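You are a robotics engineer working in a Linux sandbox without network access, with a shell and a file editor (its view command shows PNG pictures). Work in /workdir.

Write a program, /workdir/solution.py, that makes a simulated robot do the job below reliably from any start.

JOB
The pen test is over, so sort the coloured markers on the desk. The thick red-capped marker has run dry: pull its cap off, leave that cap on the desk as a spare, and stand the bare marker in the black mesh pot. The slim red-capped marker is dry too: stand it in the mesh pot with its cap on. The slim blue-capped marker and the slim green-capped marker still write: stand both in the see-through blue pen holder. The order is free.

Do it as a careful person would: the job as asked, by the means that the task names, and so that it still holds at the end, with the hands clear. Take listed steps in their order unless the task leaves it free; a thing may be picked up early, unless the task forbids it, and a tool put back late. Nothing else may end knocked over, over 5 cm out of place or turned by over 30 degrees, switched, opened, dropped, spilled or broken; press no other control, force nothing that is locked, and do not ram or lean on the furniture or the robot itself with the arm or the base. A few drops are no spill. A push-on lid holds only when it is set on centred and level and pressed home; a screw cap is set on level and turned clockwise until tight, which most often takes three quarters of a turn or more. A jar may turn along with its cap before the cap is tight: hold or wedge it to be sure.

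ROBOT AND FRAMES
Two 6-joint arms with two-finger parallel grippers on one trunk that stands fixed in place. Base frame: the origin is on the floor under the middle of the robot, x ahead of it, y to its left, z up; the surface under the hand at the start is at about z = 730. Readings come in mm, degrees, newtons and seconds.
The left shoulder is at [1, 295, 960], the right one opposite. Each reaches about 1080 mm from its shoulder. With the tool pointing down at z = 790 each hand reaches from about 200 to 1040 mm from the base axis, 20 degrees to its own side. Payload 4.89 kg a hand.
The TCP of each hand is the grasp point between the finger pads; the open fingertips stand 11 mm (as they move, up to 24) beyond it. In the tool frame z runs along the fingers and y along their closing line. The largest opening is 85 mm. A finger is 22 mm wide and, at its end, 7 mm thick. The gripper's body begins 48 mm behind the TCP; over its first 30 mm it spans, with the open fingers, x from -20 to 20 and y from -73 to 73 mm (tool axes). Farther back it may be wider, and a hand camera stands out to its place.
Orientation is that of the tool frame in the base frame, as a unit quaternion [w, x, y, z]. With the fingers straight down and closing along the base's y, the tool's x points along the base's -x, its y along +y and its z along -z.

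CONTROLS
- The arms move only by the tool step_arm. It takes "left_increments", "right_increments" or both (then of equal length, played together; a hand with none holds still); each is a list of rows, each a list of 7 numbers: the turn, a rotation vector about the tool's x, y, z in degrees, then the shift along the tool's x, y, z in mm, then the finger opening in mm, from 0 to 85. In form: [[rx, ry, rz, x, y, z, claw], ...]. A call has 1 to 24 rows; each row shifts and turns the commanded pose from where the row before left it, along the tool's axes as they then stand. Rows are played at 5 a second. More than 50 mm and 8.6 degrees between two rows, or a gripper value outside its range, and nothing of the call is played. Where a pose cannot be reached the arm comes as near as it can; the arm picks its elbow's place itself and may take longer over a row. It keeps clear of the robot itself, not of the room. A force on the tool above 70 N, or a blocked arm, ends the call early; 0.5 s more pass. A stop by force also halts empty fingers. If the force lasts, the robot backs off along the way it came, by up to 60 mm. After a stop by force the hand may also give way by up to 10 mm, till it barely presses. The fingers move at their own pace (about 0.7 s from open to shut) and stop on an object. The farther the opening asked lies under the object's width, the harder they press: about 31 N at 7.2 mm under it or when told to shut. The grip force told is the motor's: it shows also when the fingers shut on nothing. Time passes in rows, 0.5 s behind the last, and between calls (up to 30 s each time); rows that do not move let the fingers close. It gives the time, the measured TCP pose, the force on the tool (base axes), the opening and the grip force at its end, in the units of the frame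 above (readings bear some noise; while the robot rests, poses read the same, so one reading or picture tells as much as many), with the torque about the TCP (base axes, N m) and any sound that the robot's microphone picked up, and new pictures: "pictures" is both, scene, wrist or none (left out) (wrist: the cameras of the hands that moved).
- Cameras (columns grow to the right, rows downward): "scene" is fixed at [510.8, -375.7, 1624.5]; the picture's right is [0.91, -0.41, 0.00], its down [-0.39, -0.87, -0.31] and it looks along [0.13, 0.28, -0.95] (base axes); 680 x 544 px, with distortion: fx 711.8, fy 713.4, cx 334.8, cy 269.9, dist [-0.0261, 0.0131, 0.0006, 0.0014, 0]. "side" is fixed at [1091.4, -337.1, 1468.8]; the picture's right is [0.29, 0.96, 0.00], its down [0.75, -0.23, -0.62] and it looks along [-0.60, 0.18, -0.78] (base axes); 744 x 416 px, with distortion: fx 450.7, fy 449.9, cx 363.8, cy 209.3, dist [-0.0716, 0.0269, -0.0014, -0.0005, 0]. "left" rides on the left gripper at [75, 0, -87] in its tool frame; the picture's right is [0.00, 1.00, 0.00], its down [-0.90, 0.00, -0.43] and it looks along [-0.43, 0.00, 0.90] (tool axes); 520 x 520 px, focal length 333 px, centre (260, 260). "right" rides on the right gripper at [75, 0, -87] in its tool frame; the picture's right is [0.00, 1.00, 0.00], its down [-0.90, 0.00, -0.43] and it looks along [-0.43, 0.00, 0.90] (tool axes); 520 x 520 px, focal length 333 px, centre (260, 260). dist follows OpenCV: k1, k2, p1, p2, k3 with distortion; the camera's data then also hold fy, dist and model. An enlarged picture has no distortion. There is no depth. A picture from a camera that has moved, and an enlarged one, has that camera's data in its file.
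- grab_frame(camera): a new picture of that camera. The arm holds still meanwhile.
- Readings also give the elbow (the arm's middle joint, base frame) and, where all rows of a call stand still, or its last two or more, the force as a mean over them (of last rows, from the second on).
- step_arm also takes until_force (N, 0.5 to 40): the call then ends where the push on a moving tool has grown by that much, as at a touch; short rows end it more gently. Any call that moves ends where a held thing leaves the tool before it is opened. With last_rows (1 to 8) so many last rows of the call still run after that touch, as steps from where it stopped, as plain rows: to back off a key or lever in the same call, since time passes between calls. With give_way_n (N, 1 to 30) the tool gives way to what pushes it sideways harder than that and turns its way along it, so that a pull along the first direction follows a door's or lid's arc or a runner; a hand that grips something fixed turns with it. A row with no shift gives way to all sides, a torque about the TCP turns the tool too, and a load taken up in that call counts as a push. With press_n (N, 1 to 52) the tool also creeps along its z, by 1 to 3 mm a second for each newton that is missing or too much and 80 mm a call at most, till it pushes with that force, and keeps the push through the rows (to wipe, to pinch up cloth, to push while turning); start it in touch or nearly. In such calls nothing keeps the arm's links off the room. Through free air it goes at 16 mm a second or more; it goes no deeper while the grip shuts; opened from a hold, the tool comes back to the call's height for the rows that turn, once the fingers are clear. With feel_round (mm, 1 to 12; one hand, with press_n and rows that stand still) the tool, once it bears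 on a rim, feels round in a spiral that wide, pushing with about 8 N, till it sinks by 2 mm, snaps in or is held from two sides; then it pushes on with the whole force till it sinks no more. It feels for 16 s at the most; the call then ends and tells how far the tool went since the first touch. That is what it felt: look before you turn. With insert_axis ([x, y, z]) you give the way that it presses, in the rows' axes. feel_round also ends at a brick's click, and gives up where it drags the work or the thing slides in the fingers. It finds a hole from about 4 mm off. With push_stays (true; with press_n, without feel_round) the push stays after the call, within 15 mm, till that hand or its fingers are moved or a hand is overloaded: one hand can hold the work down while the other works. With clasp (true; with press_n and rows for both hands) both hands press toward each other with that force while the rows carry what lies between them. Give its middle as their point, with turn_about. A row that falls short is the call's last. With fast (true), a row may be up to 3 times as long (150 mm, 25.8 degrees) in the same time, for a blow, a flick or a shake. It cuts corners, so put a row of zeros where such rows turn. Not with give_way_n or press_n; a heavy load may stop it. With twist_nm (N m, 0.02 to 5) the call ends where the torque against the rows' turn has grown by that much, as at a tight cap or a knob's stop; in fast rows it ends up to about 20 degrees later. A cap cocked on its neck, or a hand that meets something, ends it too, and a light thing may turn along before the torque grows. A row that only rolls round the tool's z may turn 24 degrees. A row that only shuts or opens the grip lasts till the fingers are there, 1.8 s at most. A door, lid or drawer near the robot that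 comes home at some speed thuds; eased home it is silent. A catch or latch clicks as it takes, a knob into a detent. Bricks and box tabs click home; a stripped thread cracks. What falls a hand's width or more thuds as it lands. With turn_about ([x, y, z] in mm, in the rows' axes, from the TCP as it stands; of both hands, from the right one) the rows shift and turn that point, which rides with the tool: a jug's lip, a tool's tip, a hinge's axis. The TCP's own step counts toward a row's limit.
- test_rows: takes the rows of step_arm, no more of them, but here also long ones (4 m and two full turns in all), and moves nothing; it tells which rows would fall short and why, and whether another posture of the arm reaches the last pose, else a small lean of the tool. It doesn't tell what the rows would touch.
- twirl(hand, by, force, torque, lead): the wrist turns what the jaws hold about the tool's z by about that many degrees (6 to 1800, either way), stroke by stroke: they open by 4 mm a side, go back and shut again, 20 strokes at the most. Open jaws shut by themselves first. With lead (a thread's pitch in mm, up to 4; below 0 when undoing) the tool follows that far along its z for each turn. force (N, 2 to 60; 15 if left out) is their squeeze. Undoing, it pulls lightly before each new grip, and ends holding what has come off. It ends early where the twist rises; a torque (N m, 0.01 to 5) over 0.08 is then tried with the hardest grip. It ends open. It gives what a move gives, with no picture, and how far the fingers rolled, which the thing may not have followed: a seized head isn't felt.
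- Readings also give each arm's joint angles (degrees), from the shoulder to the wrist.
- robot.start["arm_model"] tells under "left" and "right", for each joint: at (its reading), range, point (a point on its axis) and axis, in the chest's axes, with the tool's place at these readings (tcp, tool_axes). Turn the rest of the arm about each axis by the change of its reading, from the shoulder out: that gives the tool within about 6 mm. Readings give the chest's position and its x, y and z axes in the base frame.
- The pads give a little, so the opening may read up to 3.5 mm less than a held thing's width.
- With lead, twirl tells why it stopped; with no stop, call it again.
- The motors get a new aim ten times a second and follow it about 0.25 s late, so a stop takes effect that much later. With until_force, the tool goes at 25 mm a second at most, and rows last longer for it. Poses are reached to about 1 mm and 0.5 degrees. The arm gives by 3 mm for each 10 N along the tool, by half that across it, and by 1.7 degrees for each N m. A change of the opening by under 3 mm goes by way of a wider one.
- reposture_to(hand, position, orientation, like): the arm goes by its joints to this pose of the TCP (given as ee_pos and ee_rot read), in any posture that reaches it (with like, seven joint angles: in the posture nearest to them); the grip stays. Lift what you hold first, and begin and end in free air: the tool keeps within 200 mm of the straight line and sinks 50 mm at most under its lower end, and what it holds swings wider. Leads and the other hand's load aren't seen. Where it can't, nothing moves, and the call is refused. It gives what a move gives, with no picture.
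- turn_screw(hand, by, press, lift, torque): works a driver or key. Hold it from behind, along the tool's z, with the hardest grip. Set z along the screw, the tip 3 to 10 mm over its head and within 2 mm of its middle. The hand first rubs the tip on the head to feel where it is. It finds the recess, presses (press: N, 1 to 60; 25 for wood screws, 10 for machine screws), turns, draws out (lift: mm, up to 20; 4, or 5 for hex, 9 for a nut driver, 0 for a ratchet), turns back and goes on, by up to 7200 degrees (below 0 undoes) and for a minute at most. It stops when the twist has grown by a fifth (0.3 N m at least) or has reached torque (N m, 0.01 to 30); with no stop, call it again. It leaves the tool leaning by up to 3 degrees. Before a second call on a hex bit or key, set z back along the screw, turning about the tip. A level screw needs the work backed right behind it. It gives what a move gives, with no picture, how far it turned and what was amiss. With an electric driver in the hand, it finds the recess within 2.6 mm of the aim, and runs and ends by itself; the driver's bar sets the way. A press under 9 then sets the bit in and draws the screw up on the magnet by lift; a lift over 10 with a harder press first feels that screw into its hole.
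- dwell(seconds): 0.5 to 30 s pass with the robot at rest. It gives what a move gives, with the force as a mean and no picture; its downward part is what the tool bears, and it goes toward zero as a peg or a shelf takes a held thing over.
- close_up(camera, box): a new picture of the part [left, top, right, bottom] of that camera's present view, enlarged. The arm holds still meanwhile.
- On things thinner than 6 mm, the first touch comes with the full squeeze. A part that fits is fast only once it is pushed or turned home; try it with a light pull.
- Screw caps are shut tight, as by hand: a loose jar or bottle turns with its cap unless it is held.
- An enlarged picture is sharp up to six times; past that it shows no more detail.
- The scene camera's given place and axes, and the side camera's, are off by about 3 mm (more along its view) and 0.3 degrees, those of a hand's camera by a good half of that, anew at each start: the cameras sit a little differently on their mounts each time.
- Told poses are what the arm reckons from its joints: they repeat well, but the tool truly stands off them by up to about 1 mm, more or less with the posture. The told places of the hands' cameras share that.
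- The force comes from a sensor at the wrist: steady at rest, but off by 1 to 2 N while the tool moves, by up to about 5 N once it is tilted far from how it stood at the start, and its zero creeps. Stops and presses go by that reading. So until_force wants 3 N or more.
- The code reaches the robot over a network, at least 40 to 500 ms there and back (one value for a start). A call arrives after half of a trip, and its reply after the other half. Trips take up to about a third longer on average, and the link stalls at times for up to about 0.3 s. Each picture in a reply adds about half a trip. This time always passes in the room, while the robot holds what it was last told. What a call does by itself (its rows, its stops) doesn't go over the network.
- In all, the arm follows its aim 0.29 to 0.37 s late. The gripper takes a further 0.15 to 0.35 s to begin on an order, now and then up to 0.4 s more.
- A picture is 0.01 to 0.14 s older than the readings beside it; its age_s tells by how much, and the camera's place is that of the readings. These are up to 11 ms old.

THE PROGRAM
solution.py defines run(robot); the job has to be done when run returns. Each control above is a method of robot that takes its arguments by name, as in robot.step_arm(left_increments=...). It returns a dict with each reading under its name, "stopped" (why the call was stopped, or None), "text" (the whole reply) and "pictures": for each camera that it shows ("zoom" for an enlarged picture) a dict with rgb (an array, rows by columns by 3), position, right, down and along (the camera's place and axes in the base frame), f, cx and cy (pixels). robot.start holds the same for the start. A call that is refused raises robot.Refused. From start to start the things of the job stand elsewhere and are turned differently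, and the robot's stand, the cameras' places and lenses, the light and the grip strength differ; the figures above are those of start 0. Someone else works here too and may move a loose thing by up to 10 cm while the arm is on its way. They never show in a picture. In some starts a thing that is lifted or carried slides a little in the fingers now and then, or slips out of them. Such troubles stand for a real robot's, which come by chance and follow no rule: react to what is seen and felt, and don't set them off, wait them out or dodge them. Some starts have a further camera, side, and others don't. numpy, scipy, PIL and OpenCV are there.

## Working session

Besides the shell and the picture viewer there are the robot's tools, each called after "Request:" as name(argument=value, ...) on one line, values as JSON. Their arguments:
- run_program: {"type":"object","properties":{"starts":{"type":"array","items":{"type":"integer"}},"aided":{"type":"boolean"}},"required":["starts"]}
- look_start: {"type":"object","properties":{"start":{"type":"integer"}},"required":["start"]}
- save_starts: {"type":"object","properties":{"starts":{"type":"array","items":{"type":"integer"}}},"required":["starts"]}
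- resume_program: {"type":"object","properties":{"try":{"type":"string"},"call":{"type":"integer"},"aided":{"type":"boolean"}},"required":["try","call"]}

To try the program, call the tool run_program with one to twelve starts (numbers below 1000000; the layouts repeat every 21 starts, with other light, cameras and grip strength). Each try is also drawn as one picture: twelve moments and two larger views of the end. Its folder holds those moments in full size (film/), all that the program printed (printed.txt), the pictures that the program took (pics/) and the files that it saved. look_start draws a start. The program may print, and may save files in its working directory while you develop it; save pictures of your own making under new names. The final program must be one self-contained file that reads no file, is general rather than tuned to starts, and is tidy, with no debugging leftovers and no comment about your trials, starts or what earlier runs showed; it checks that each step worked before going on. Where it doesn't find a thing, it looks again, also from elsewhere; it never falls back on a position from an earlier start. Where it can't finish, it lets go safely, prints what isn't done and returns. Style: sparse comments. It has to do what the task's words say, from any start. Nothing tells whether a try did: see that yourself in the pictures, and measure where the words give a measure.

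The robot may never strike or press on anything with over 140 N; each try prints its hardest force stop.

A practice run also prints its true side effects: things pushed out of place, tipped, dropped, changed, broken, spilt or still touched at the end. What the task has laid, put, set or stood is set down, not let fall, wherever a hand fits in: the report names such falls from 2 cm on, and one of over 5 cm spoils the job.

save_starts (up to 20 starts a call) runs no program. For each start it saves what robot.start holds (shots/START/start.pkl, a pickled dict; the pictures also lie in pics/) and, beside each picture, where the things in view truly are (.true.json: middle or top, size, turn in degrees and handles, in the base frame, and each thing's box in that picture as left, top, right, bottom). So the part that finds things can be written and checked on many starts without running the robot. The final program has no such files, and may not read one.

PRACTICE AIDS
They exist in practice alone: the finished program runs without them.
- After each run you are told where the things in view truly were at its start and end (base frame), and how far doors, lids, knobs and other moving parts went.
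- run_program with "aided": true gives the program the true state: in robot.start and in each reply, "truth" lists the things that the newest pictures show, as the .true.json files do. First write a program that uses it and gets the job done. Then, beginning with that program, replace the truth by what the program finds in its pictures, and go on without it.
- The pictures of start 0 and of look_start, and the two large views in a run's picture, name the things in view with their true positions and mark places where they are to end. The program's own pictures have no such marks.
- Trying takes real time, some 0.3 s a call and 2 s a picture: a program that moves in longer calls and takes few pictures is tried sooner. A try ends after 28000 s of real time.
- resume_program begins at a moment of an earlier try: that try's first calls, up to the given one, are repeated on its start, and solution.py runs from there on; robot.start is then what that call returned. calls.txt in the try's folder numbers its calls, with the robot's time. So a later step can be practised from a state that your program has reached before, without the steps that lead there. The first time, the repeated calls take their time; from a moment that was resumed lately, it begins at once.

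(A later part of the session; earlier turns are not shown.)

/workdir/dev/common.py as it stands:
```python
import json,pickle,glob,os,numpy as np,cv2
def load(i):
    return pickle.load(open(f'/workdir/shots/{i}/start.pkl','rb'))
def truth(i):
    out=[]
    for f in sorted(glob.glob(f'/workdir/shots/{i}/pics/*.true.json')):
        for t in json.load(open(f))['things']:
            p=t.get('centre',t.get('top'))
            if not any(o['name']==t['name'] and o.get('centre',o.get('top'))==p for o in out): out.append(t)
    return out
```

View /workdir/dev/m0.png

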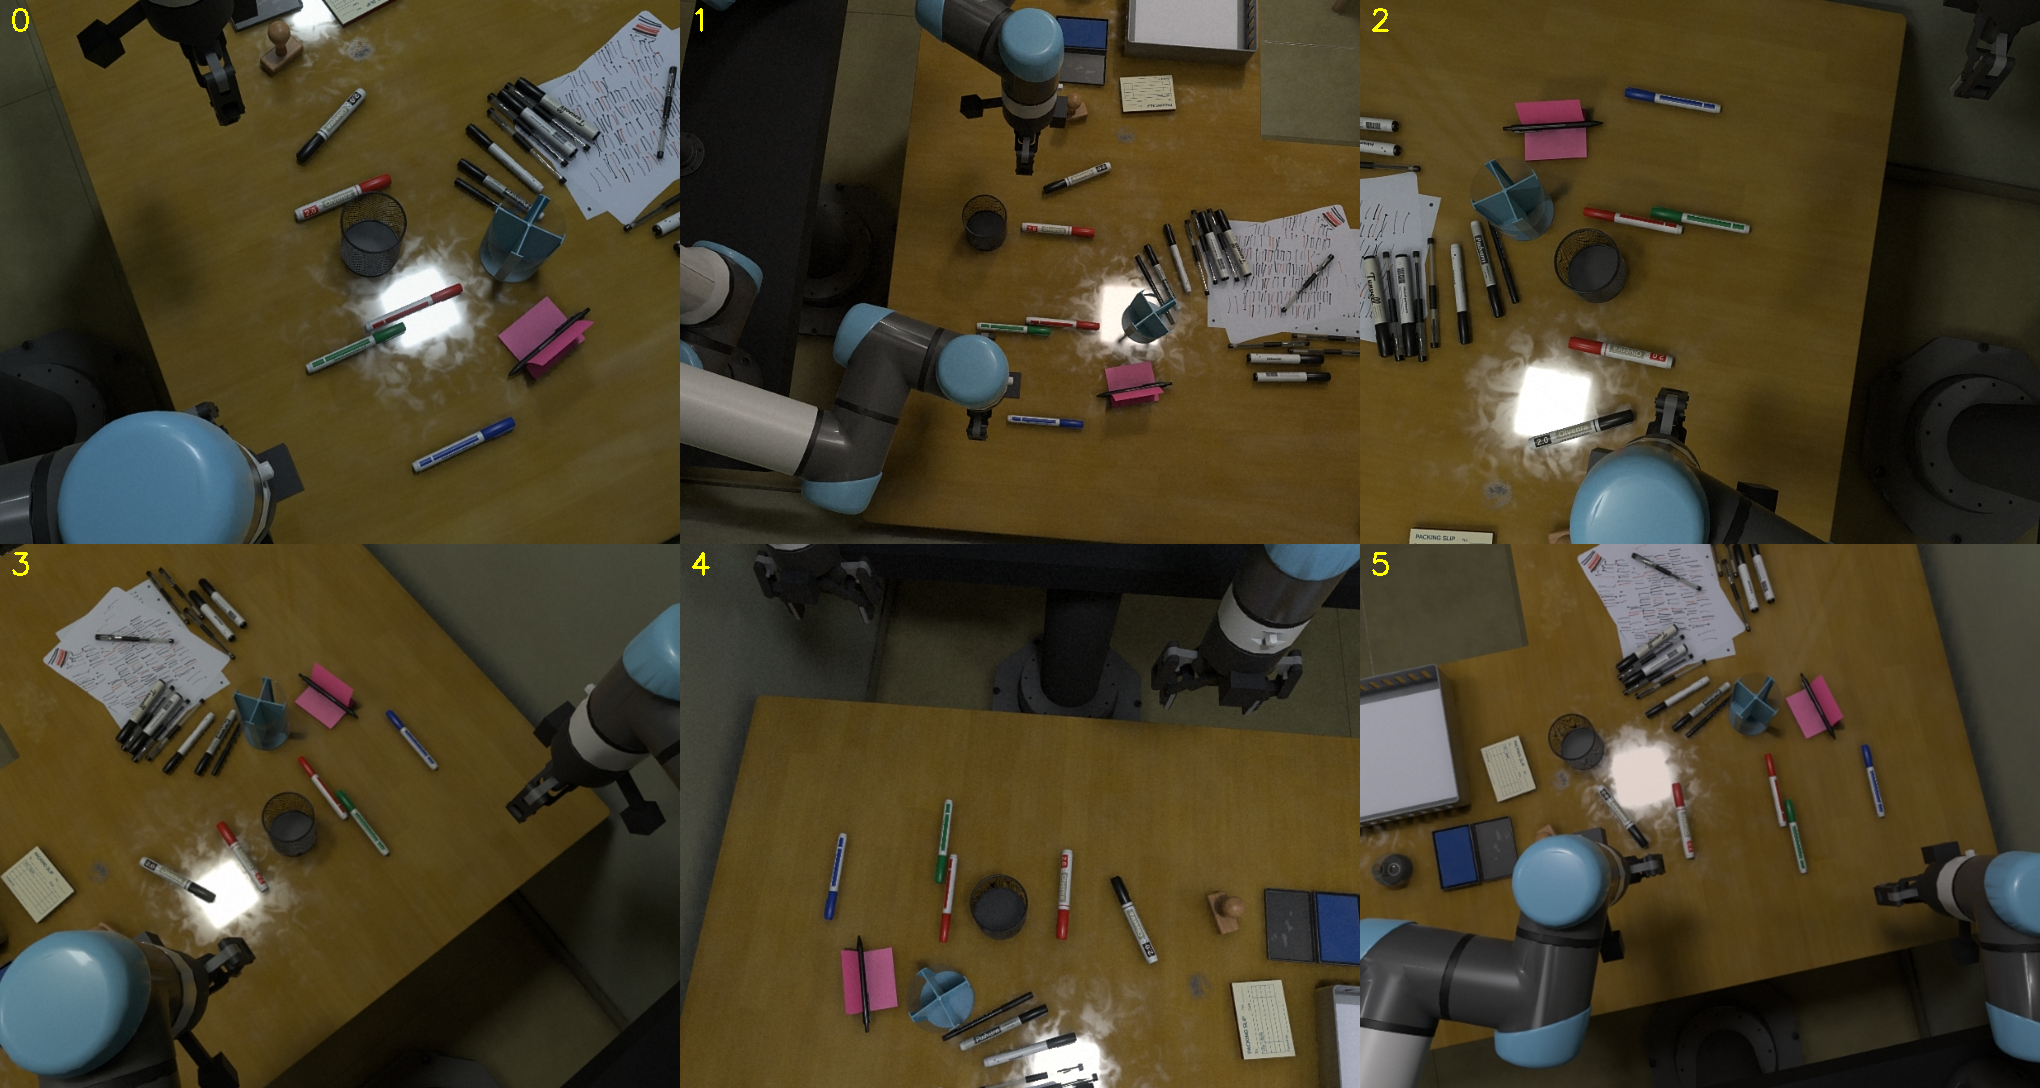

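View /workdir/dev/m1.png

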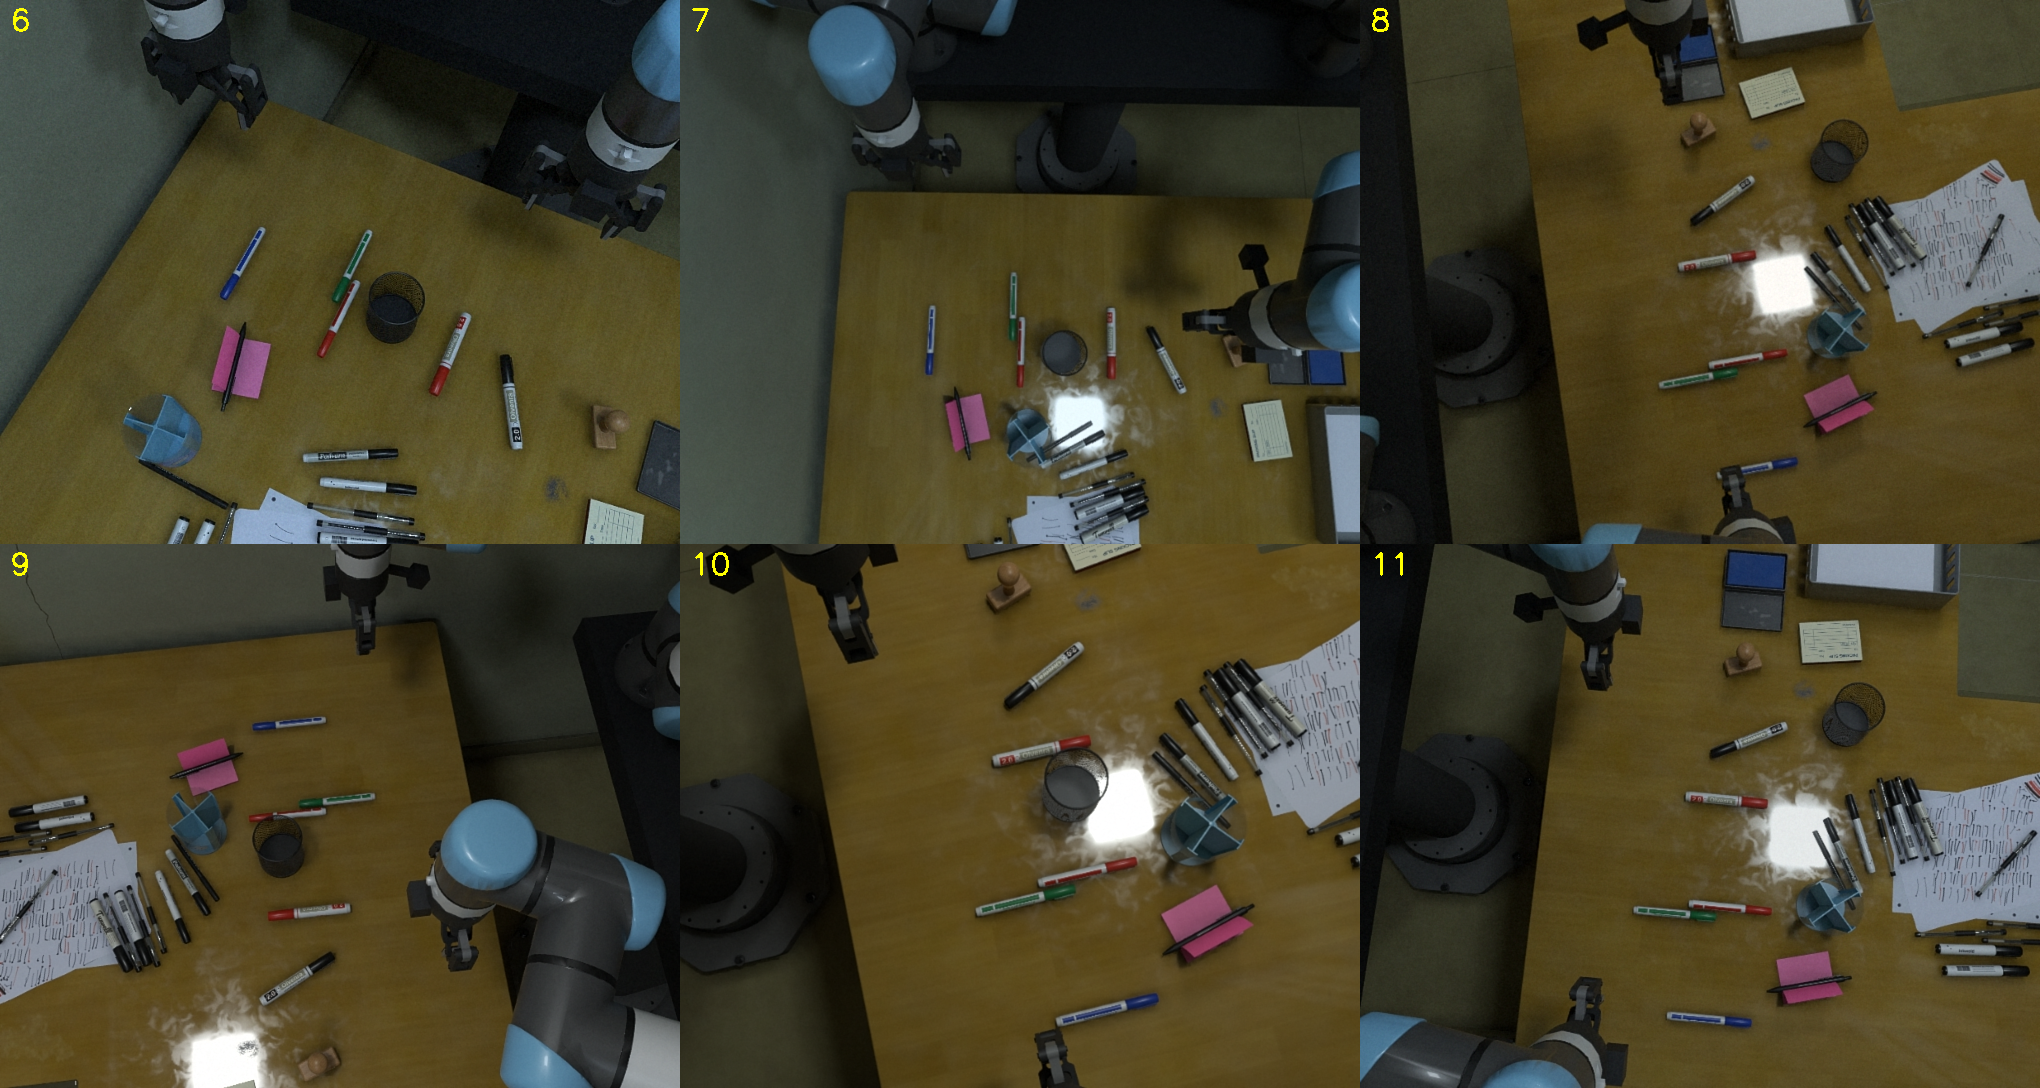

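```bash
cd /workdir; python3 -c "
import sys; sys.path.insert(0,'dev')
from common import *
for i in [8,10,6]:
    print('==',i)
    for t in truth(i): print('  ',{k:v for k,v in t.items() if k!='box'})
print()
for i in range(21):
    print(i,[ (t.get('top'),t['size']) for t in truth(i) if t['name'] in('reject pot','pen holder')], [ (t['name'],t.get('centre'),t.get('size'),t.get('yaw')) for t in truth(i) if 'holder' in t['name'] and t['name']!='pen holder'])
" | cut -c1-200
python3 -c "
import sys; sys.path.insert(0,'dev')
from common import *
def proj(p,X):
    d=np.array(X)-p['position']; v=np.array([d@p['right'],d@p['down'],d@p['along']]); return p['cx']+p['f']*v[0]/v[2],p['cy']+p['f']*v[1]/v[2],p['f']/v[2]
ims=[]
for i in [0,2,3,4,6,10]:
  for cam in ['scene','side']:
    p=load(i)['pictures'][cam]
    t=[t for t in truth(i) if t['name']=='pen holder'][0]['top']
    u,v,s=proj(p,[t[0],t[1],t[2]+50]); h=85*s
    M=np.array([[160/h,0,160-u*160/h],[0,160/h,160-v*160/h]])*1.3
    im=cv2.warpAffine(p['rgb'][...,::-1].copy(),M,(416,416),flags=cv2.INTER_CUBIC)
    ims.append((255*(im/255.)**0.7).astype(np.uint8))
cv2.imwrite('dev/h.png',np.vstack([np.hstack(ims[k*4:k*4+4]) for k in range(3)]))
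"
```

```text
== 8
   {'name': 'red ink slim permanent marker', 'centre': [695.0, -250.0, 737.0], 'size': [13.0, 13.0, 127.0], 'yaw': -90.0, 'tilt': 90, 'foot_top_z': [727.0, 746.0]}
   {'name': 'reject pot', 'top': [923.0, 74.0, 734.0], 'size': [55.0, 55.0], 'yaw': -80.0}
   {'name': 'green ink slim permanent marker', 'centre': [605.0, -268.0, 737.0], 'size': [13.0, 13.0, 127.0], 'yaw': -90.0, 'tilt': 90, 'foot_top_z': [730.0, 743.0]}
   {'name': 'pen holder', 'top': [849.0, -235.0, 734.0], 'size': [57.0, 57.0], 'yaw': 180.0}
   {'name': 'blue ink slim permanent marker', 'centre': [675.0, -430.0, 737.0], 'size': [13.0, 13.0, 127.0], 'yaw': -90.0, 'tilt': 90, 'foot_top_z': [730.0, 743.0]}
   {'name': 'red ink permanent marker', 'centre': [675.0, -72.0, 738.0], 'size': [17.0, 17.0, 129.0], 'yaw': -91.0, 'tilt': 90, 'foot_top_z': [727.0, 750.0]}
   {'name': 'desk top', 'top': [720.0, 21.0, 730.0], 'size': [690.0, 1288.0], 'yaw': 180.0}
   {'name': 'slim permanent marker cap', 'centre': [726.0, -431.0, 737.0], 'size': [15.0, 13.0, 43.0], 'yaw': -90.0, 'tilt': 90, 'foot_top_z': [730.0, 743.0]}
   {'name': 'rubber stamp', 'centre': [690.0, 170.0, 769.0], 'size': [62.0, 32.0, 78.0], 'yaw': -160.0, 'tilt': 0, 'foot_top_z': [730.0, 808.0], 'handles': [[690.0, 170.0, 791.0]]}
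   {'name': 'slim permanent marker cap', 'centre': [656.0, -268.0, 737.0], 'size': [15.0, 13.0, 43.0], 'yaw': -90.0, 'tilt': 90, 'foot_top_z': [730.0, 743.0]}
   {'name': 'curled top note', 'centre': [837.0, -372.0, 759.0], 'corners': [[798.0, -396.0, 736.0], [882.0, -375.0, 736.0], [877.0, -354.0, 748.0], [793.0, -375.0, 748.0]], 'top_z': 790.0, 'own_corne
   {'name': 'click pen', 'centre': [830.0, -363.0, 740.0], 'size': [12.0, 10.0, 128.0], 'yaw': 104.0, 'tilt': 90, 'foot_top_z': [734.0, 746.0]}
   {'name': 'sticky note pad', 'centre': [832.0, -352.0, 733.0], 'size': [86.0, 72.0, 6.0], 'yaw': -166.0, 'tilt': 0, 'foot_top_z': [730.0, 735.0]}
   {'name': 'refillable permanent marker cap', 'centre': [668.0, 14.0, 738.0], 'size': [19.0, 17.0, 44.0], 'yaw': 117.0, 'tilt': 90, 'foot_top_z': [730.0, 747.0]}
   {'name': 'black ink refillable permanent marker', 'centre': [714.0, 37.0, 738.0], 'size': [17.0, 17.0, 129.0], 'yaw': 117.0, 'tilt': 90, 'foot_top_z': [730.0, 747.0]}
   {'name': 'slim permanent marker cap', 'centre': [746.0, -251.0, 736.0], 'size': [15.0, 13.0, 43.0], 'yaw': -90.0, 'tilt': 90, 'foot_top_z': [726.0, 746.0]}
== 10
   {'name': 'red ink slim permanent marker', 'centre': [745.0, -250.0, 737.0], 'size': [13.0, 13.0, 127.0], 'yaw': -90.0, 'tilt': 90, 'foot_top_z': [727.0, 746.0]}
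   {'name': 'reject pot', 'top': [755.0, -139.0, 734.0], 'size': [55.0, 55.0], 'yaw': 95.0}
   {'name': 'green ink slim permanent marker', 'centre': [655.0, -268.0, 737.0], 'size': [13.0, 13.0, 127.0], 'yaw': -90.0, 'tilt': 90, 'foot_top_z': [730.0, 743.0]}
   {'name': 'pen holder', 'top': [899.0, -235.0, 734.0], 'size': [57.0, 57.0], 'yaw': 180.0}
   {'name': 'blue ink slim permanent marker', 'centre': [725.0, -430.0, 737.0], 'size': [13.0, 13.0, 127.0], 'yaw': -90.0, 'tilt': 90, 'foot_top_z': [730.0, 743.0]}
   {'name': 'red ink permanent marker', 'centre': [725.0, -72.0, 738.0], 'size': [17.0, 17.0, 129.0], 'yaw': -91.0, 'tilt': 90, 'foot_top_z': [727.0, 750.0]}
   {'name': 'desk top', 'top': [770.0, 21.0, 730.0], 'size': [690.0, 1288.0], 'yaw': 180.0}
   {'name': 'slim permanent marker cap', 'centre': [776.0, -431.0, 737.0], 'size': [15.0, 13.0, 43.0], 'yaw': -90.0, 'tilt': 90, 'foot_top_z': [730.0, 743.0]}
   {'name': 'slim permanent marker cap', 'centre': [706.0, -268.0, 737.0], 'size': [15.0, 13.0, 43.0], 'yaw': -90.0, 'tilt': 90, 'foot_top_z': [730.0, 743.0]}
   {'name': 'curled top note', 'centre': [887.0, -372.0, 759.0], 'corners': [[848.0, -396.0, 736.0], [932.0, -375.0, 736.0], [927.0, -354.0, 748.0], [843.0, -375.0, 748.0]], 'top_z': 790.0, 'own_corne
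   {'name': 'click pen', 'centre': [880.0, -363.0, 740.0], 'size': [12.0, 10.0, 128.0], 'yaw': 104.0, 'tilt': 90, 'foot_top_z': [734.0, 746.0]}
   {'name': 'sticky note pad', 'centre': [882.0, -352.0, 733.0], 'size': [86.0, 72.0, 6.0], 'yaw': -166.0, 'tilt': 0, 'foot_top_z': [730.0, 735.0]}
   {'name': 'slim permanent marker cap', 'centre': [796.0, -251.0, 736.0], 'size': [15.0, 13.0, 43.0], 'yaw': -90.0, 'tilt': 90, 'foot_top_z': [726.0, 746.0]}
   {'name': 'refillable permanent marker cap', 'centre': [718.0, 14.0, 738.0], 'size': [19.0, 17.0, 44.0], 'yaw': 117.0, 'tilt': 90, 'foot_top_z': [730.0, 747.0]}
   {'name': 'rubber stamp', 'centre': [740.0, 170.0, 769.0], 'size': [62.0, 32.0, 78.0], 'yaw': -160.0, 'tilt': 0, 'foot_top_z': [730.0, 808.0], 'handles': [[740.0, 170.0, 791.0]]}
   {'name': 'black ink refillable permanent marker', 'centre': [764.0, 37.0, 738.0], 'size': [17.0, 17.0, 129.0], 'yaw': 117.0, 'tilt': 90, 'foot_top_z': [730.0, 747.0]}
== 6
   {'name': 'red ink slim permanent marker', 'centre': [696.0, -200.0, 737.0], 'size': [13.0, 13.0, 127.0], 'yaw': -90.0, 'tilt': 90, 'foot_top_z': [727.0, 746.0]}
   {'name': 'reject pot', 'top': [665.0, -126.0, 734.0], 'size': [55.0, 55.0], 'yaw': -102.0}
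   {'name': 'green ink slim permanent marker', 'centre': [606.0, -217.0, 737.0], 'size': [13.0, 13.0, 127.0], 'yaw': -90.0, 'tilt': 90, 'foot_top_z': [730.0, 743.0]}
   {'name': 'pen holder', 'top': [968.0, -341.0, 734.0], 'size': [57.0, 57.0], 'yaw': 149.0}
   {'name': 'blue ink slim permanent marker', 'centre': [676.0, -380.0, 737.0], 'size': [13.0, 13.0, 127.0], 'yaw': -90.0, 'tilt': 90, 'foot_top_z': [730.0, 743.0]}
   {'name': 'red ink permanent marker', 'centre': [675.0, -22.0, 738.0], 'size': [17.0, 17.0, 129.0], 'yaw': -91.0, 'tilt': 90, 'foot_top_z': [727.0, 750.0]}
   {'name': 'desk top', 'top': [720.0, 71.0, 730.0], 'size': [690.0, 1288.0], 'yaw': -180.0}
   {'name': 'refillable permanent marker cap', 'centre': [668.0, 64.0, 738.0], 'size': [19.0, 17.0, 44.0], 'yaw': 117.0, 'tilt': 90, 'foot_top_z': [730.0, 747.0]}
   {'name': 'mesh pen pot', 'centre': [665.0, -126.0, 779.0], 'size': [80.0, 80.0, 98.0], 'yaw': -102.0, 'tilt': 0, 'foot_top_z': [730.0, 828.0]}
   {'name': 'slim permanent marker cap', 'centre': [727.0, -381.0, 737.0], 'size': [15.0, 13.0, 43.0], 'yaw': -90.0, 'tilt': 90, 'foot_top_z': [730.0, 743.0]}
   {'name': 'black ink refillable permanent marker', 'centre': [714.0, 87.0, 738.0], 'size': [17.0, 17.0, 129.0], 'yaw': 117.0, 'tilt': 90, 'foot_top_z': [730.0, 747.0]}
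   {'name': 'permanent marker cap', 'centre': [727.0, -23.0, 738.0], 'size': [19.0, 17.0, 44.0], 'yaw': -91.0, 'tilt': 90, 'foot_top_z': [726.0, 750.0]}
   {'name': 'rubber stamp', 'centre': [690.0, 220.0, 769.0], 'size': [62.0, 32.0, 78.0], 'yaw': -160.0, 'tilt': 0, 'foot_top_z': [730.0, 808.0], 'handles': [[690.0, 220.0, 791.0]]}
   {'name': 'cupboard light switch', 'centre': [832.0, -587.0, 1272.0], 'moves': 'turns', 'axis': [-1.0, 0.0, 0.0], 'pivot': [832.0, -588.0, 1272.0], 'now': -7.0, 'shut_open': [-7.0, 7.0]}
   {'name': 'slim permanent marker cap', 'centre': [657.0, -218.0, 737.0], 'size': [15.0, 13.0, 43.0], 'yaw': -90.0, 'tilt': 90, 'foot_top_z': [730.0, 743.0]}
   {'name': 'curled top note', 'centre': [837.0, -321.0, 759.0], 'corners': [[799.0, -345.0, 736.0], [882.0, -325.0, 736.0], [877.0, -303.0, 748.0], [793.0, -324.0, 748.0]], 'top_z': 790.0, 'own_corne

0 [([683.0, -102.0, 734.0], [55.0, 55.0]), ([849.0, -185.0, 734.0], [57.0, 57.0])] []
1 [([493.0, -83.0, 734.0], [55.0, 55.0]), ([799.0, -235.0, 734.0], [57.0, 57.0])] []
2 [([783.0, -120.0, 734.0], [55.0, 55.0]), ([899.0, -185.0, 734.0], [57.0, 57.0])] []
3 [([714.0, -112.0, 734.0], [55.0, 55.0]), ([899.0, -185.0, 734.0], [57.0, 57.0])] []
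4 [([767.0, -118.0, 734.0], [55.0, 55.0]), ([899.0, -185.0, 734.0], [57.0, 57.0])] []
5 [([800.0, 134.0, 734.0], [55.0, 55.0]), ([799.0, -185.0, 734.0], [57.0, 57.0])] []
6 [([665.0, -126.0, 734.0], [55.0, 55.0]), ([968.0, -341.0, 734.0], [57.0, 57.0])] []
7 [([700.0, -122.0, 734.0], [55.0, 55.0]), ([849.0, -185.0, 734.0], [57.0, 57.0])] []
8 [([923.0, 74.0, 734.0], [55.0, 55.0]), ([849.0, -235.0, 734.0], [57.0, 57.0])] []
9 [([767.0, -178.0, 734.0], [55.0, 55.0]), ([899.0, -235.0, 734.0], [57.0, 57.0])] []
10 [([755.0, -139.0, 734.0], [55.0, 55.0]), ([899.0, -235.0, 734.0], [57.0, 57.0])] []
11 [([925.0, 130.0, 734.0], [55.0, 55.0]), ([899.0, -185.0, 734.0], [57.0, 57.0])] []
12 [([765.0, -115.0, 734.0], [55.0, 55.0]), ([899.0, -185.0, 734.0], [57.0, 57.0])] []
13 [([618.0, -99.0, 734.0], [55.0, 55.0]), ([799.0, -185.0, 734.0], [57.0, 57.0])] []
14 [([677.0, -116.0, 734.0], [55.0, 55.0]), ([849.0, -185.0, 734.0], [57.0, 57.0])] []
15 [([586.0, 20.0, 734.0], [55.0, 55.0]), ([849.0, -235.0, 734.0], [57.0, 57.0])] []
16 [([656.0, -111.0, 734.0], [55.0, 55.0]), ([899.0, -185.0, 734.0], [57.0, 57.0])] []
17 [([792.0, 89.0, 734.0], [55.0, 55.0]), ([924.0, -352.0, 734.0], [57.0, 57.0])] []
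18 [([682.0, -115.0, 734.0], [55.0, 55.0]), ([849.0, -185.0, 734.0], [57.0, 57.0])] []
19 [([849.0, -235.0, 734.0], [57.0, 57.0])] []
20 [([639.0, -171.0, 734.0], [55.0, 55.0]), ([899.0, -235.0, 734.0], [57.0, 57.0])] []
```

View /workdir/dev/h.png

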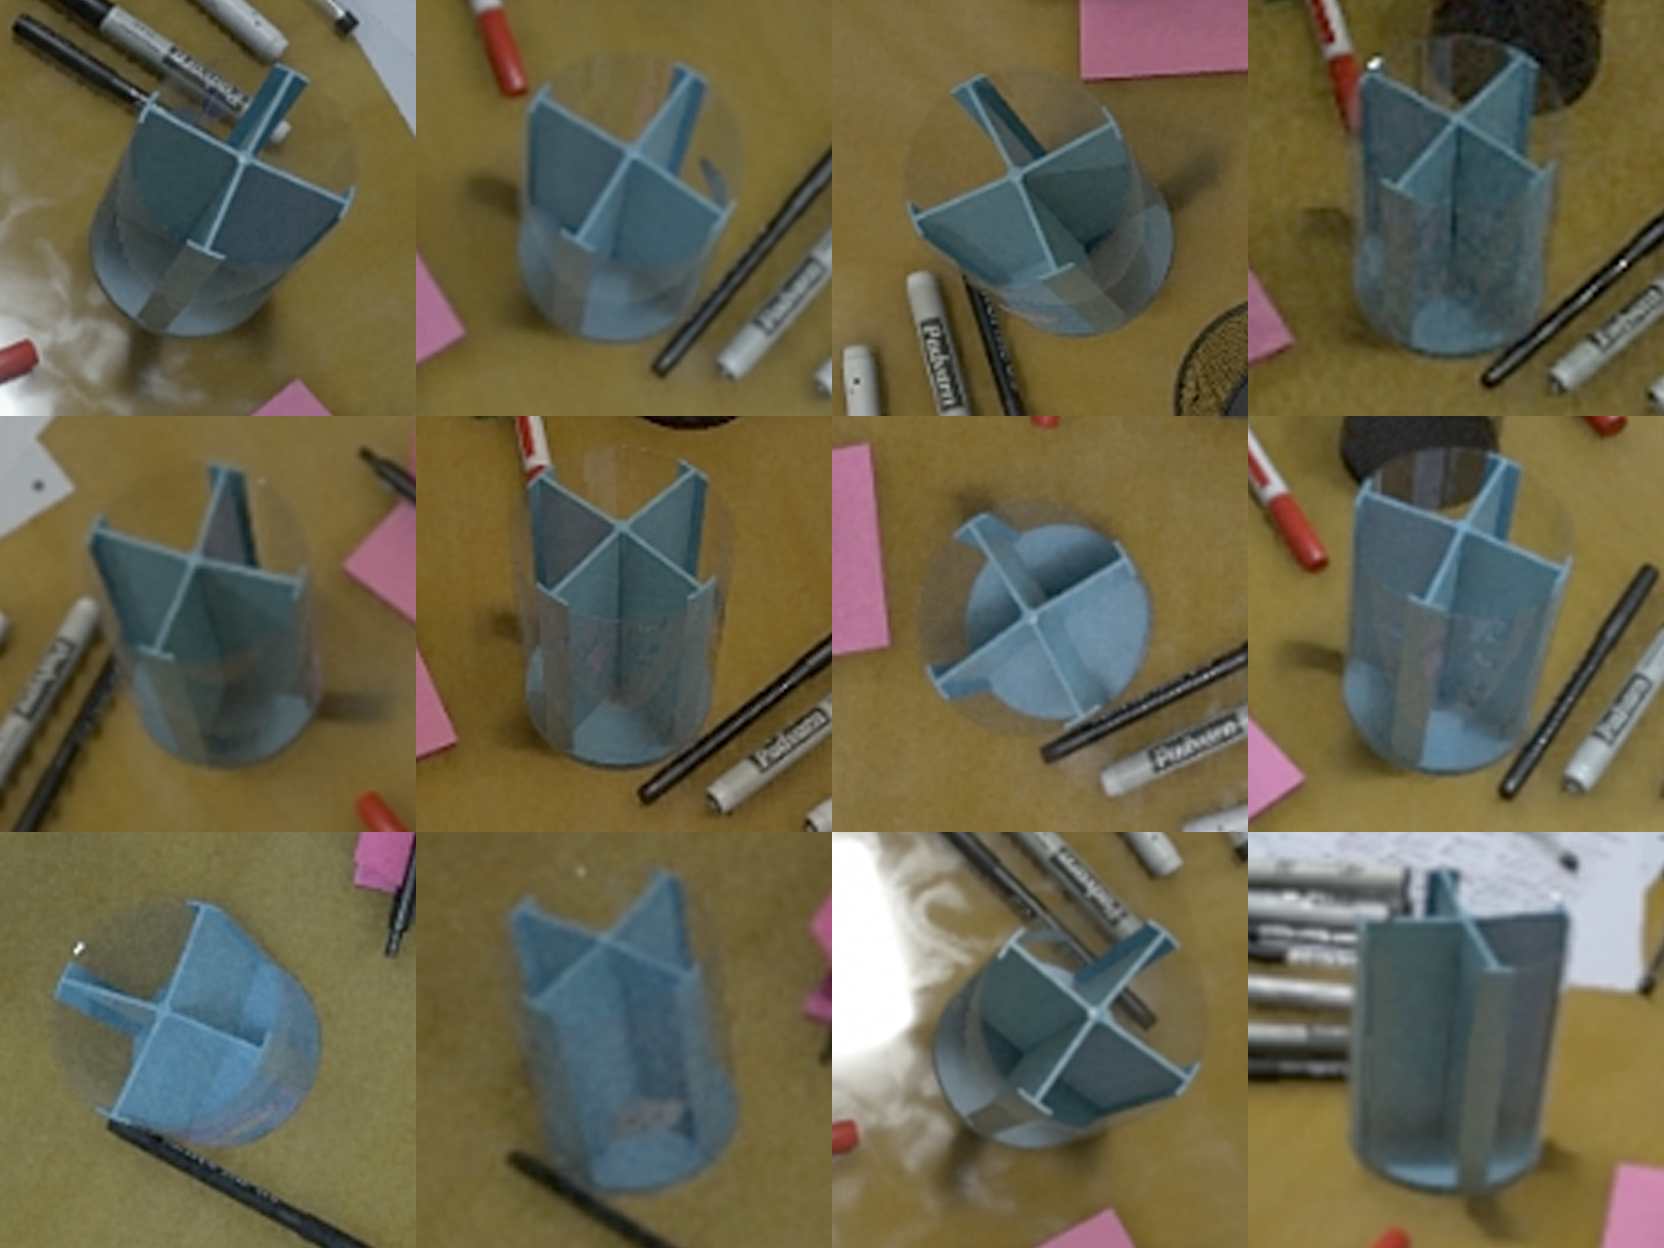

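View /workdir/dev/m2.png

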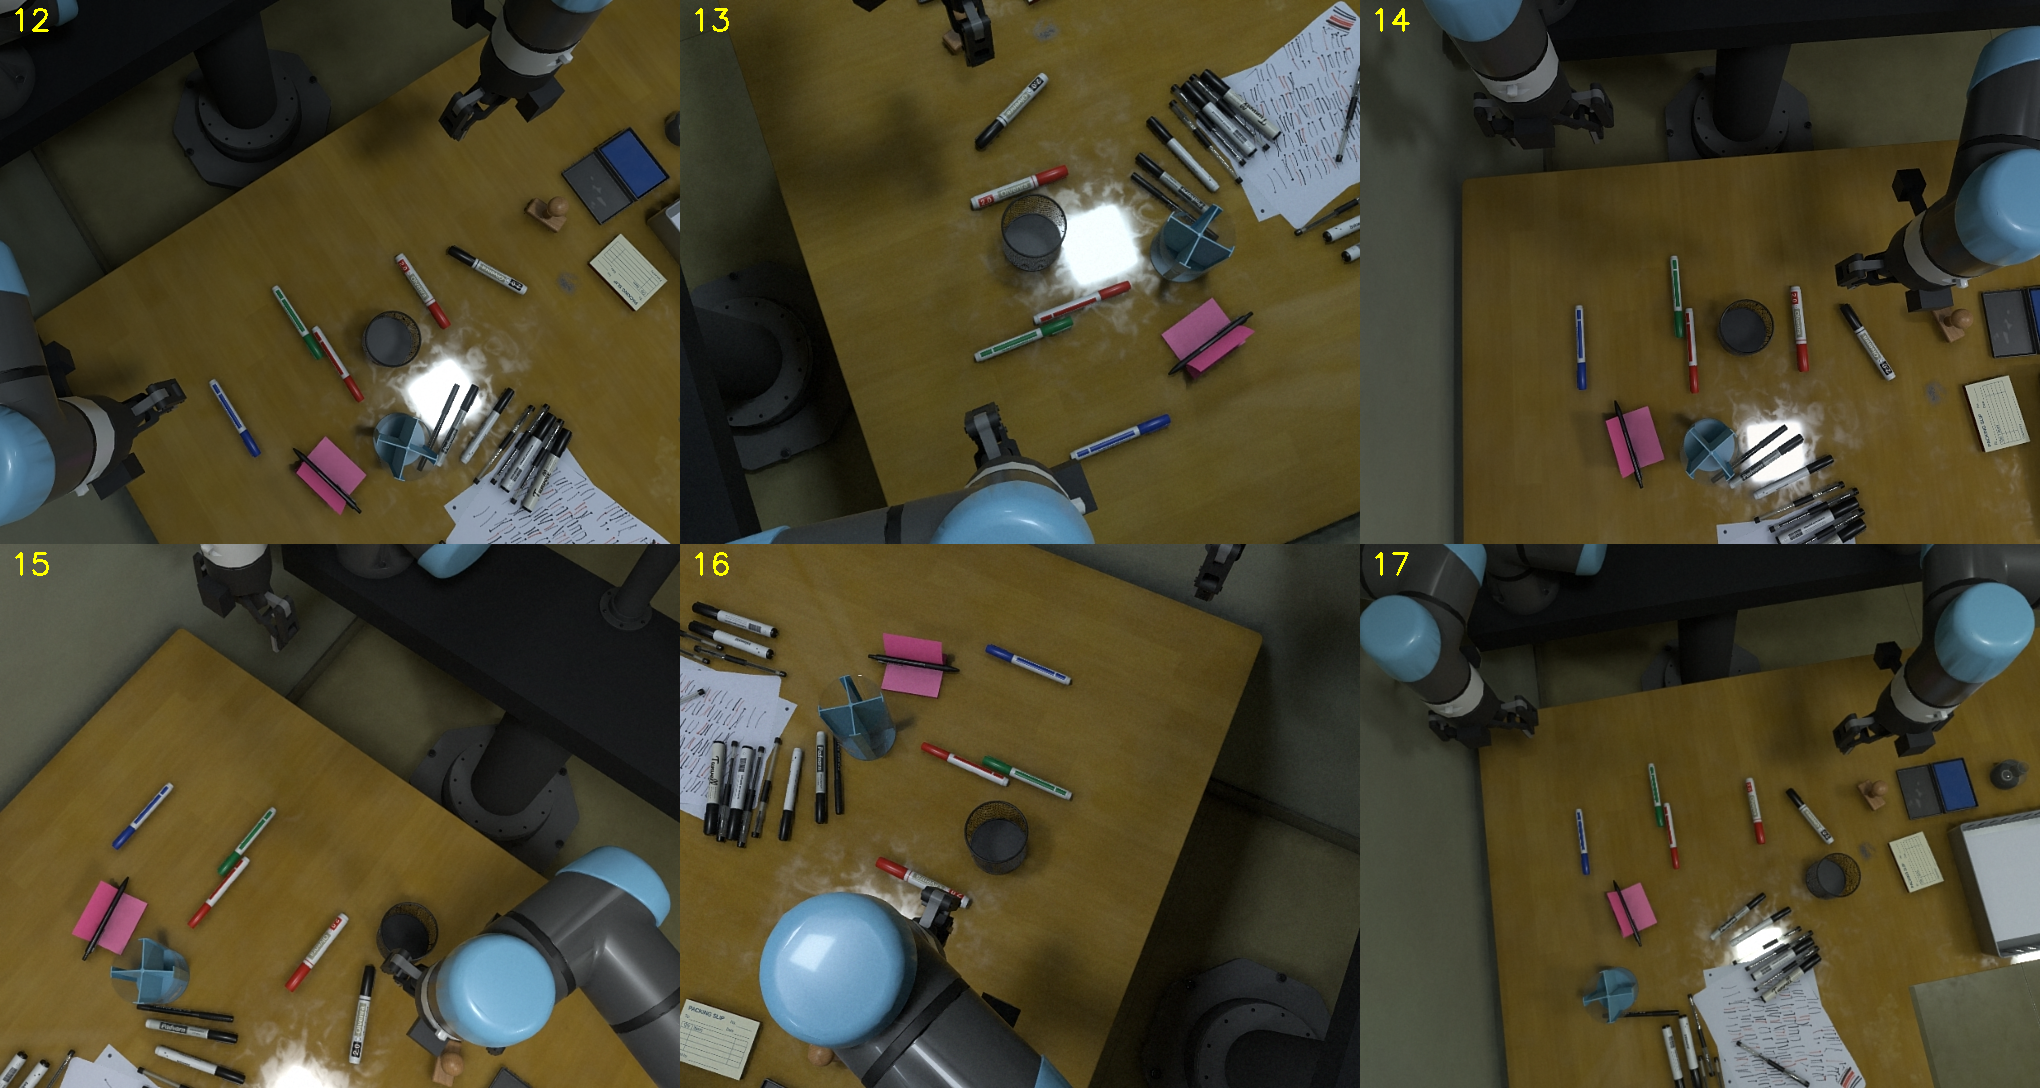

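```bash
cd /workdir; cat > dev/kin0.py <<'E'
import numpy as np, cv2, pickle
from scipy.spatial.transform import Rotation as Rot
UP=np.array([0,0,1.])
def unit(v): return np.asarray(v,float)/np.linalg.norm(v)
def frame(z,x):
    z=unit(z); y=unit(np.cross(z,x)); return np.column_stack([np.cross(y,z),y,z])
class Kin:
    def __init__(s,side):
        s.m=np.array([1,1 if side=='left' else -1,1.]); s.b=np.array([60,420,960.])
    def fk(s,q):
        q1,q2,q3,q4,q5,q6=np.radians(q)
        r=np.array([np.cos(q1),-np.sin(q1),0]); n=np.array([np.sin(q1),np.cos(q1),0])
        el=s.b+425*(np.sin(q2)*r+np.cos(q2)*UP)-7*n
        w1=el+392*(np.sin(q2+q3)*r+np.cos(q2+q3)*UP)
        ps=q2+q3-q4; a5=np.cos(ps)*r-np.sin(ps)*UP; dn=-np.sin(ps)*r-np.cos(ps)*UP
        W=w1-127*n+100*a5; z=np.sin(q5)*dn-np.cos(q5)*n
        x=-np.cos(q6)*a5+np.sin(q6)*np.cross(z,a5)
        R=np.column_stack([x,np.cross(z,x),z])
        return (W+242*z)*s.m, R*s.m[:,None]*s.m
    def ik(s,p,R):
        p=p*s.m; R=R*s.m[:,None]*s.m; z=R[:,2]; d=p-242*z-s.b
        rad=np.sqrt(d[0]**2+d[1]**2-134**2); q1=-np.arctan2(d[1],d[0])-np.arctan2(134,rad)
        r=np.array([np.cos(q1),-np.sin(q1),0]); n=np.array([np.sin(q1),np.cos(q1),0])
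        q5=np.arccos(-z@n); ps=np.arctan2(-z@r,-z[2]); a5=np.cos(ps)*r-np.sin(ps)*UP
        q6=np.arctan2(R[:,0]@np.cross(z,a5),-R[:,0]@a5)
        u,v=rad-100*np.cos(ps),d[2]+100*np.sin(ps)
        q3=np.arccos((u*u+v*v-425**2-392**2)/(2*425*392)); q2=np.arctan2(u,v)-np.arctan2(392*np.sin(q3),425+392*np.cos(q3))
        return np.degrees([q1,q2,q3,q2+q3-ps,q5,q6])
class Bot:
    def __init__(s,robot):
        s.r=robot; s.last=robot.start; s.k={h:Kin(h) for h in('left','right')}; s.gap={'left':85,'right':85}; s.n=0
    def pose(s,h):
        q=s.last[h+'_ee_rot']; return np.array(s.last[h+'_ee_pos']),Rot.from_quat([*q[1:],q[0]]).as_matrix()
    def play(s,h,poses,gap=None,**kw):
        if gap is not None: s.gap[h]=gap
        p,R=s.pose(h); rows=[]
        for p2,R2 in poses:
            rows.append([*map(float,Rot.from_matrix(R.T@R2).as_rotvec(degrees=True)),*map(float,R.T@(p2-p)),float(s.gap[h])]); p,R=p2,R2
        for i in range(0,len(rows),24):
            s.last=s.r.step_arm(**{h+'_increments':rows[i:i+24]},pictures='none',**kw)
            if s.last['stopped']: print('STOPPED',s.last['stopped']); break
        a,A=s.pose(h); print(h,'t',s.last['clock'],'n',len(rows),'err',(a-p).round(1),np.degrees(Rot.from_matrix(A.T@R).magnitude()).round(2),'gap',s.last[h+'_finger_gap'],s.last[h+'_gripper_force'],'F',s.last[h+'_ft_force'])
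    def goto(s,h,p,R,gap=None):
        k=s.k[h]; p=np.array(p,float); a=k.ik(*s.pose(h)); b=k.ik(p,R)
        assert np.isfinite(b).all(),'no ik'
        for n in range(1,200):
            P=[k.fk(a+(b-a)*i/n) for i in range(n+1)]
            if all(np.linalg.norm(P[i][0]-P[i+1][0])<45 and Rot.from_matrix(P[i][1].T@P[i+1][1]).magnitude()<np.radians(8) for i in range(n)): break
        s.play(h,P[1:],gap)
    def line(s,h,p,R=None,step=30,gap=None,**kw):
        a,A=s.pose(h); p=np.array(p,float); R=A if R is None else R
        rv=Rot.from_matrix(A.T@R).as_rotvec(); n=int(max(np.linalg.norm(p-a)/step,np.degrees(np.linalg.norm(rv))/8))+1
        s.play(h,[(a+(p-a)*i/n,A@Rot.from_rotvec(rv*i/n).as_matrix()) for i in range(1,n+1)],gap,**kw)
    def grip(s,h,gap): s.play(h,[s.pose(h)],gap)
    def snap(s,cam,name,box=None):
        r=s.r.grab_frame(camera=cam) if box is None else s.r.close_up(camera=cam,box=[int(b) for b in box])
        pic=r['pictures'][cam if box is None else 'zoom']
        pickle.dump(dict(pic=pic,state={k:v for k,v in r.items() if k!='pictures'}),open(name+'.pkl','wb'))
        return pic
    def view(s,h,target,dist,tilt=0,az=0):
        # camera looks at target; tilt from vertical toward azimuth az; picture-down points to az
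        t,a=np.radians([tilt,az]); f=np.array([np.cos(a),np.sin(a),0]); al=np.sin(t)*f-np.cos(t)*UP; dn=np.cos(t)*f+np.sin(t)*UP
        z=0.903*al-0.4296*dn; x=-0.4296*al-0.903*dn; R=frame(z,x)
        s.goto(h,np.array(target)-dist*al-R@[75,0,-87],R)
def proj(p,X):
    d=np.array(X)-p['position']; v=np.array([d@p['right'],d@p['down'],d@p['along']]); return np.array([p['cx']+p['f']*v[0]/v[2],p['cy']+p['f']*v[1]/v[2]])
E
cat > dev/e1.py <<'E'
def run(robot):
    b=Bot(robot); D=frame([0,0,-1],[-1,0,0])
    for h in ('left','right'): print(b.k[h].ik(*b.pose(h)).round(2),robot.start[h+'_joint angles'])
    b.goto('left',[500,200,1050],D)
    H=[849,-185,790]
    b.view('right',H,330,25,10); p=b.snap('right','h0'); u=proj(p,H); b.snap('right','h0z',[*(u-90),*(u+90)])
    print(b.r.grab_frame(camera='right')['text'])
    b.view('right',H,300,12,10); p=b.snap('right','h1'); u=proj(p,H); b.snap('right','h1z',[*(u-90),*(u+90)])
    b.view('right',H,300,50,30); p=b.snap('right','h2'); u=proj(p,H); b.snap('right','h2z',[*(u-100),*(u+100)])
    b.view('right',H,380,70,0); p=b.snap('right','h3'); u=proj(p,H); b.snap('right','h3z',[*(u-80),*(u+80)])
    P=[683,-102,780]
    b.view('right',P,300,5,20); p=b.snap('right','p0'); u=proj(p,P); b.snap('right','p0z',[*(u-90),*(u+90)])
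    b.view('right',P,300,55,40); p=b.snap('right','p1'); u=proj(p,P); b.snap('right','p1z',[*(u-100),*(u+100)])
    # the right gripper as the left camera sees it
    b.goto('right',[600,-200,960],D,gap=25)
    b.view('left',[600,-200,1080],480,75,-85); b.snap('left','g0')
    b.goto('right',[600,-200,960],frame([0,0,-1],[0,-1,0])); b.snap('left','g1')
    b.goto('right',[600,-200,960],frame([0,0,-1],[0,1,0])); b.snap('left','g2')
    b.snap('side','g2s'); b.snap('scene','g2c')
    print(robot.test_rows(right_increments=[[0,0,0,0,0,-100,25],[0,0,0,0,-900,0,25]]))
E
cat dev/kin0.py dev/e1.py > solution.py
```

```text
(no output)
```

Request:
run_program(starts=[0], aided=true)

```text
start 0: the program ran to its end; ended at 32 s after 30 calls; force stops 0; side effects: none; picture: runs/003_start0/film.png
truly, at the start (base frame, mm): red ink slim permanent marker middle [696.0, -200.0, 737.0], turned -90.0 degrees; reject pot top [683.0, -102.0, 734.0], turned -69.0 degrees; green ink slim permanent marker middle [606.0, -217.0, 737.0], turned -90.0 degrees; pen holder top [849.0, -185.0, 734.0], turned -180.0 degrees; blue ink slim permanent marker middle [676.0, -380.0, 737.0], turned -90.0 degrees; red ink permanent marker middle [675.0, -22.0, 738.0], turned -91.0 degrees; desk top top [720.0, 71.0, 730.0], turned -180.0 degrees; refillable permanent marker cap middle [668.0, 64.0, 738.0], turned 117.0 degrees; mesh pen pot middle [683.0, -102.0, 779.0], turned -69.0 degrees; black ink refillable permanent marker middle [714.0, 87.0, 738.0], turned 117.0 degrees; permanent marker cap middle [727.0, -23.0, 738.0], turned -91.0 degrees; rubber stamp middle [690.0, 220.0, 769.0], turned -160.0 degrees; slim permanent marker cap middle [657.0, -218.0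, 737.0], turned -90.0 degrees; slim permanent marker cap middle [727.0, -381.0, 737.0], turned -90.0 degrees; slim permanent marker cap middle [747.0, -201.0, 736.0], turned -90.0 degrees; fineliner cap middle [844.0, -82.0, 736.0], turned 29.0 degrees
truly, at the end (base frame, mm): red ink slim permanent marker middle [696.0, -200.0, 737.0], turned -90.0 degrees; reject pot top [683.0, -102.0, 734.0], turned -69.0 degrees; green ink slim permanent marker middle [606.0, -217.0, 737.0], turned -90.0 degrees; pen holder top [849.0, -185.0, 734.0], turned -180.0 degrees; blue ink slim permanent marker middle [676.0, -380.0, 737.0], turned -90.0 degrees; red ink permanent marker middle [675.0, -22.0, 738.0], turned -91.0 degrees; desk top top [720.0, 71.0, 730.0], turned -180.0 degrees; mesh pen pot middle [683.0, -102.0, 779.0], turned -69.0 degrees; slim permanent marker cap middle [657.0, -218.0, 737.0], turned -90.0 degrees; slim permanent marker cap middle [747.0, -201.0, 736.0], turned -90.0 degrees; pen holder middle [849.0, -185.0, 784.0], turned -180.0 degrees; permanent marker cap middle [727.0, -23.0, 738.0], turned -91.0 degrees; slim permanent marker cap middle [727.0, -381.0, 737.0], turned -90.0 degrees; curled top note middle [837.0, -321.0, 759.0], its own corners [[880.0, -316.0, 790.0], [796.0, -337.0, 790.0], [799.0, -345.0, 736.0], [882.0, -325.0, 736.0]], 37% lying open; sticky note pad middle [832.0, -302.0, 733.0], turned -166.0 degrees; click pen middle [830.0, -312.0, 740.0], turned 104.0 degrees
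truly, parts that move: click pen button slides from 0 (shut) to 8 (open) mm: -0 at the start, -0 to -0 on the way, -0 at the end
e of the arm reaches the last pose)', 'truth': [{'name': 'red ink slim permanent marker', 'centre': [696.0, -200.0, 737.0], 'size': [13.0, 13.0, 127.0], 'yaw': -90.0, 'tilt': 90, 'foot_top_z': [727.0, 746.0]}, {'name': 'reject pot', 'top': [683.0, -102.0, 734.0], 'size': [55.0, 55.0], 'yaw': -69.0}, {'name': 'green ink slim permanent marker', 'centre': [606.0, -217.0, 737.0], 'size': [13.0, 13.0, 127.0], 'yaw': -90.0, 'tilt': 90, 'foot_top_z': [730.0, 743.0]}, {'name': 'pen holder', 'top': [849.0, -185.0, 734.0], 'size': [57.0, 57.0], 'yaw': -180.0}, {'name': 'blue ink slim permanent marker', 'centre': [676.0, -380.0, 737.0], 'size': [13.0, 13.0, 127.0], 'yaw': -90.0, 'tilt': 90, 'foot_top_z': [730.0, 743.0]}, {'name': 'red ink permanent marker', 'centre': [675.0, -22.0, 738.0], 'size': [17.0, 17.0, 129.0], 'yaw': -91.0, 'tilt': 90, 'foot_top_z': [727.0, 750.0]}, {'name': 'desk top', 'top': [720.0, 71.0, 730.0], 'size': [690.0, 1288.0], 'yaw': -180.0}, {'name': 'mesh pen pot', 'centre': [683.0, -102.0, 779.0], 'size': [80.0, 80.0, 98.0], 'yaw': -69.0, 'tilt': 0, 'foot_top_z': [730.0, 828.0]}, {'name': 'slim permanent marker cap', 'centre': [657.0, -218.0, 737.0], 'size': [15.0, 13.0, 43.0], 'yaw': -90.0, 'tilt': 90, 'foot_top_z': [730.0, 743.0]}, {'name': 'slim permanent marker cap', 'centre': [747.0, -201.0, 736.0], 'size': [15.0, 13.0, 43.0], 'yaw': -90.0, 'tilt': 90, 'foot_top_z': [726.0, 746.0]}, {'name': 'pen holder', 'centre': [849.0, -185.0, 784.0], 'size': [89.0, 89.0, 109.0], 'yaw': -180.0, 'tilt': 0, 'foot_top_z': [730.0, 839.0]}, {'name': 'permanent marker cap', 'centre': [727.0, -23.0, 738.0], 'size': [19.0, 17.0, 44.0], 'yaw': -91.0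, 'tilt': 90, 'foot_top_z': [726.0, 750.0]}, {'name': 'slim permanent marker cap', 'centre': [727.0, -381.0, 737.0], 'size': [15.0, 13.0, 43.0], 'yaw': -90.0, 'tilt': 90, 'foot_top_z': [730.0, 743.0]}, {'name': 'curled top note', 'centre': [837.0, -321.0, 759.0], 'corners': [[799.0, -345.0, 736.0], [882.0, -325.0, 736.0], [877.0, -303.0, 748.0], [793.0, -324.0, 748.0]], 'top_z': 790.0, 'own_corners': [[880.0, -316.0, 790.0], [796.0, -337.0, 790.0], [799.0, -345.0, 736.0], [882.0, -325.0, 736.0]], 'lies_open': 0.37}, {'name': 'sticky note pad', 'centre': [832.0, -302.0, 733.0], 'size': [86.0, 72.0, 6.0], 'yaw': -166.0, 'tilt': 0, 'foot_top_z': [730.0, 735.0]}, {'name': 'click pen', 'centre': [830.0, -312.0, 740.0], 'size': [12.0, 10.0, 128.0], 'yaw': 104.0, 'tilt': 90, 'foot_top_z': [734.0, 746.0]}], 'pictures': {}}
```

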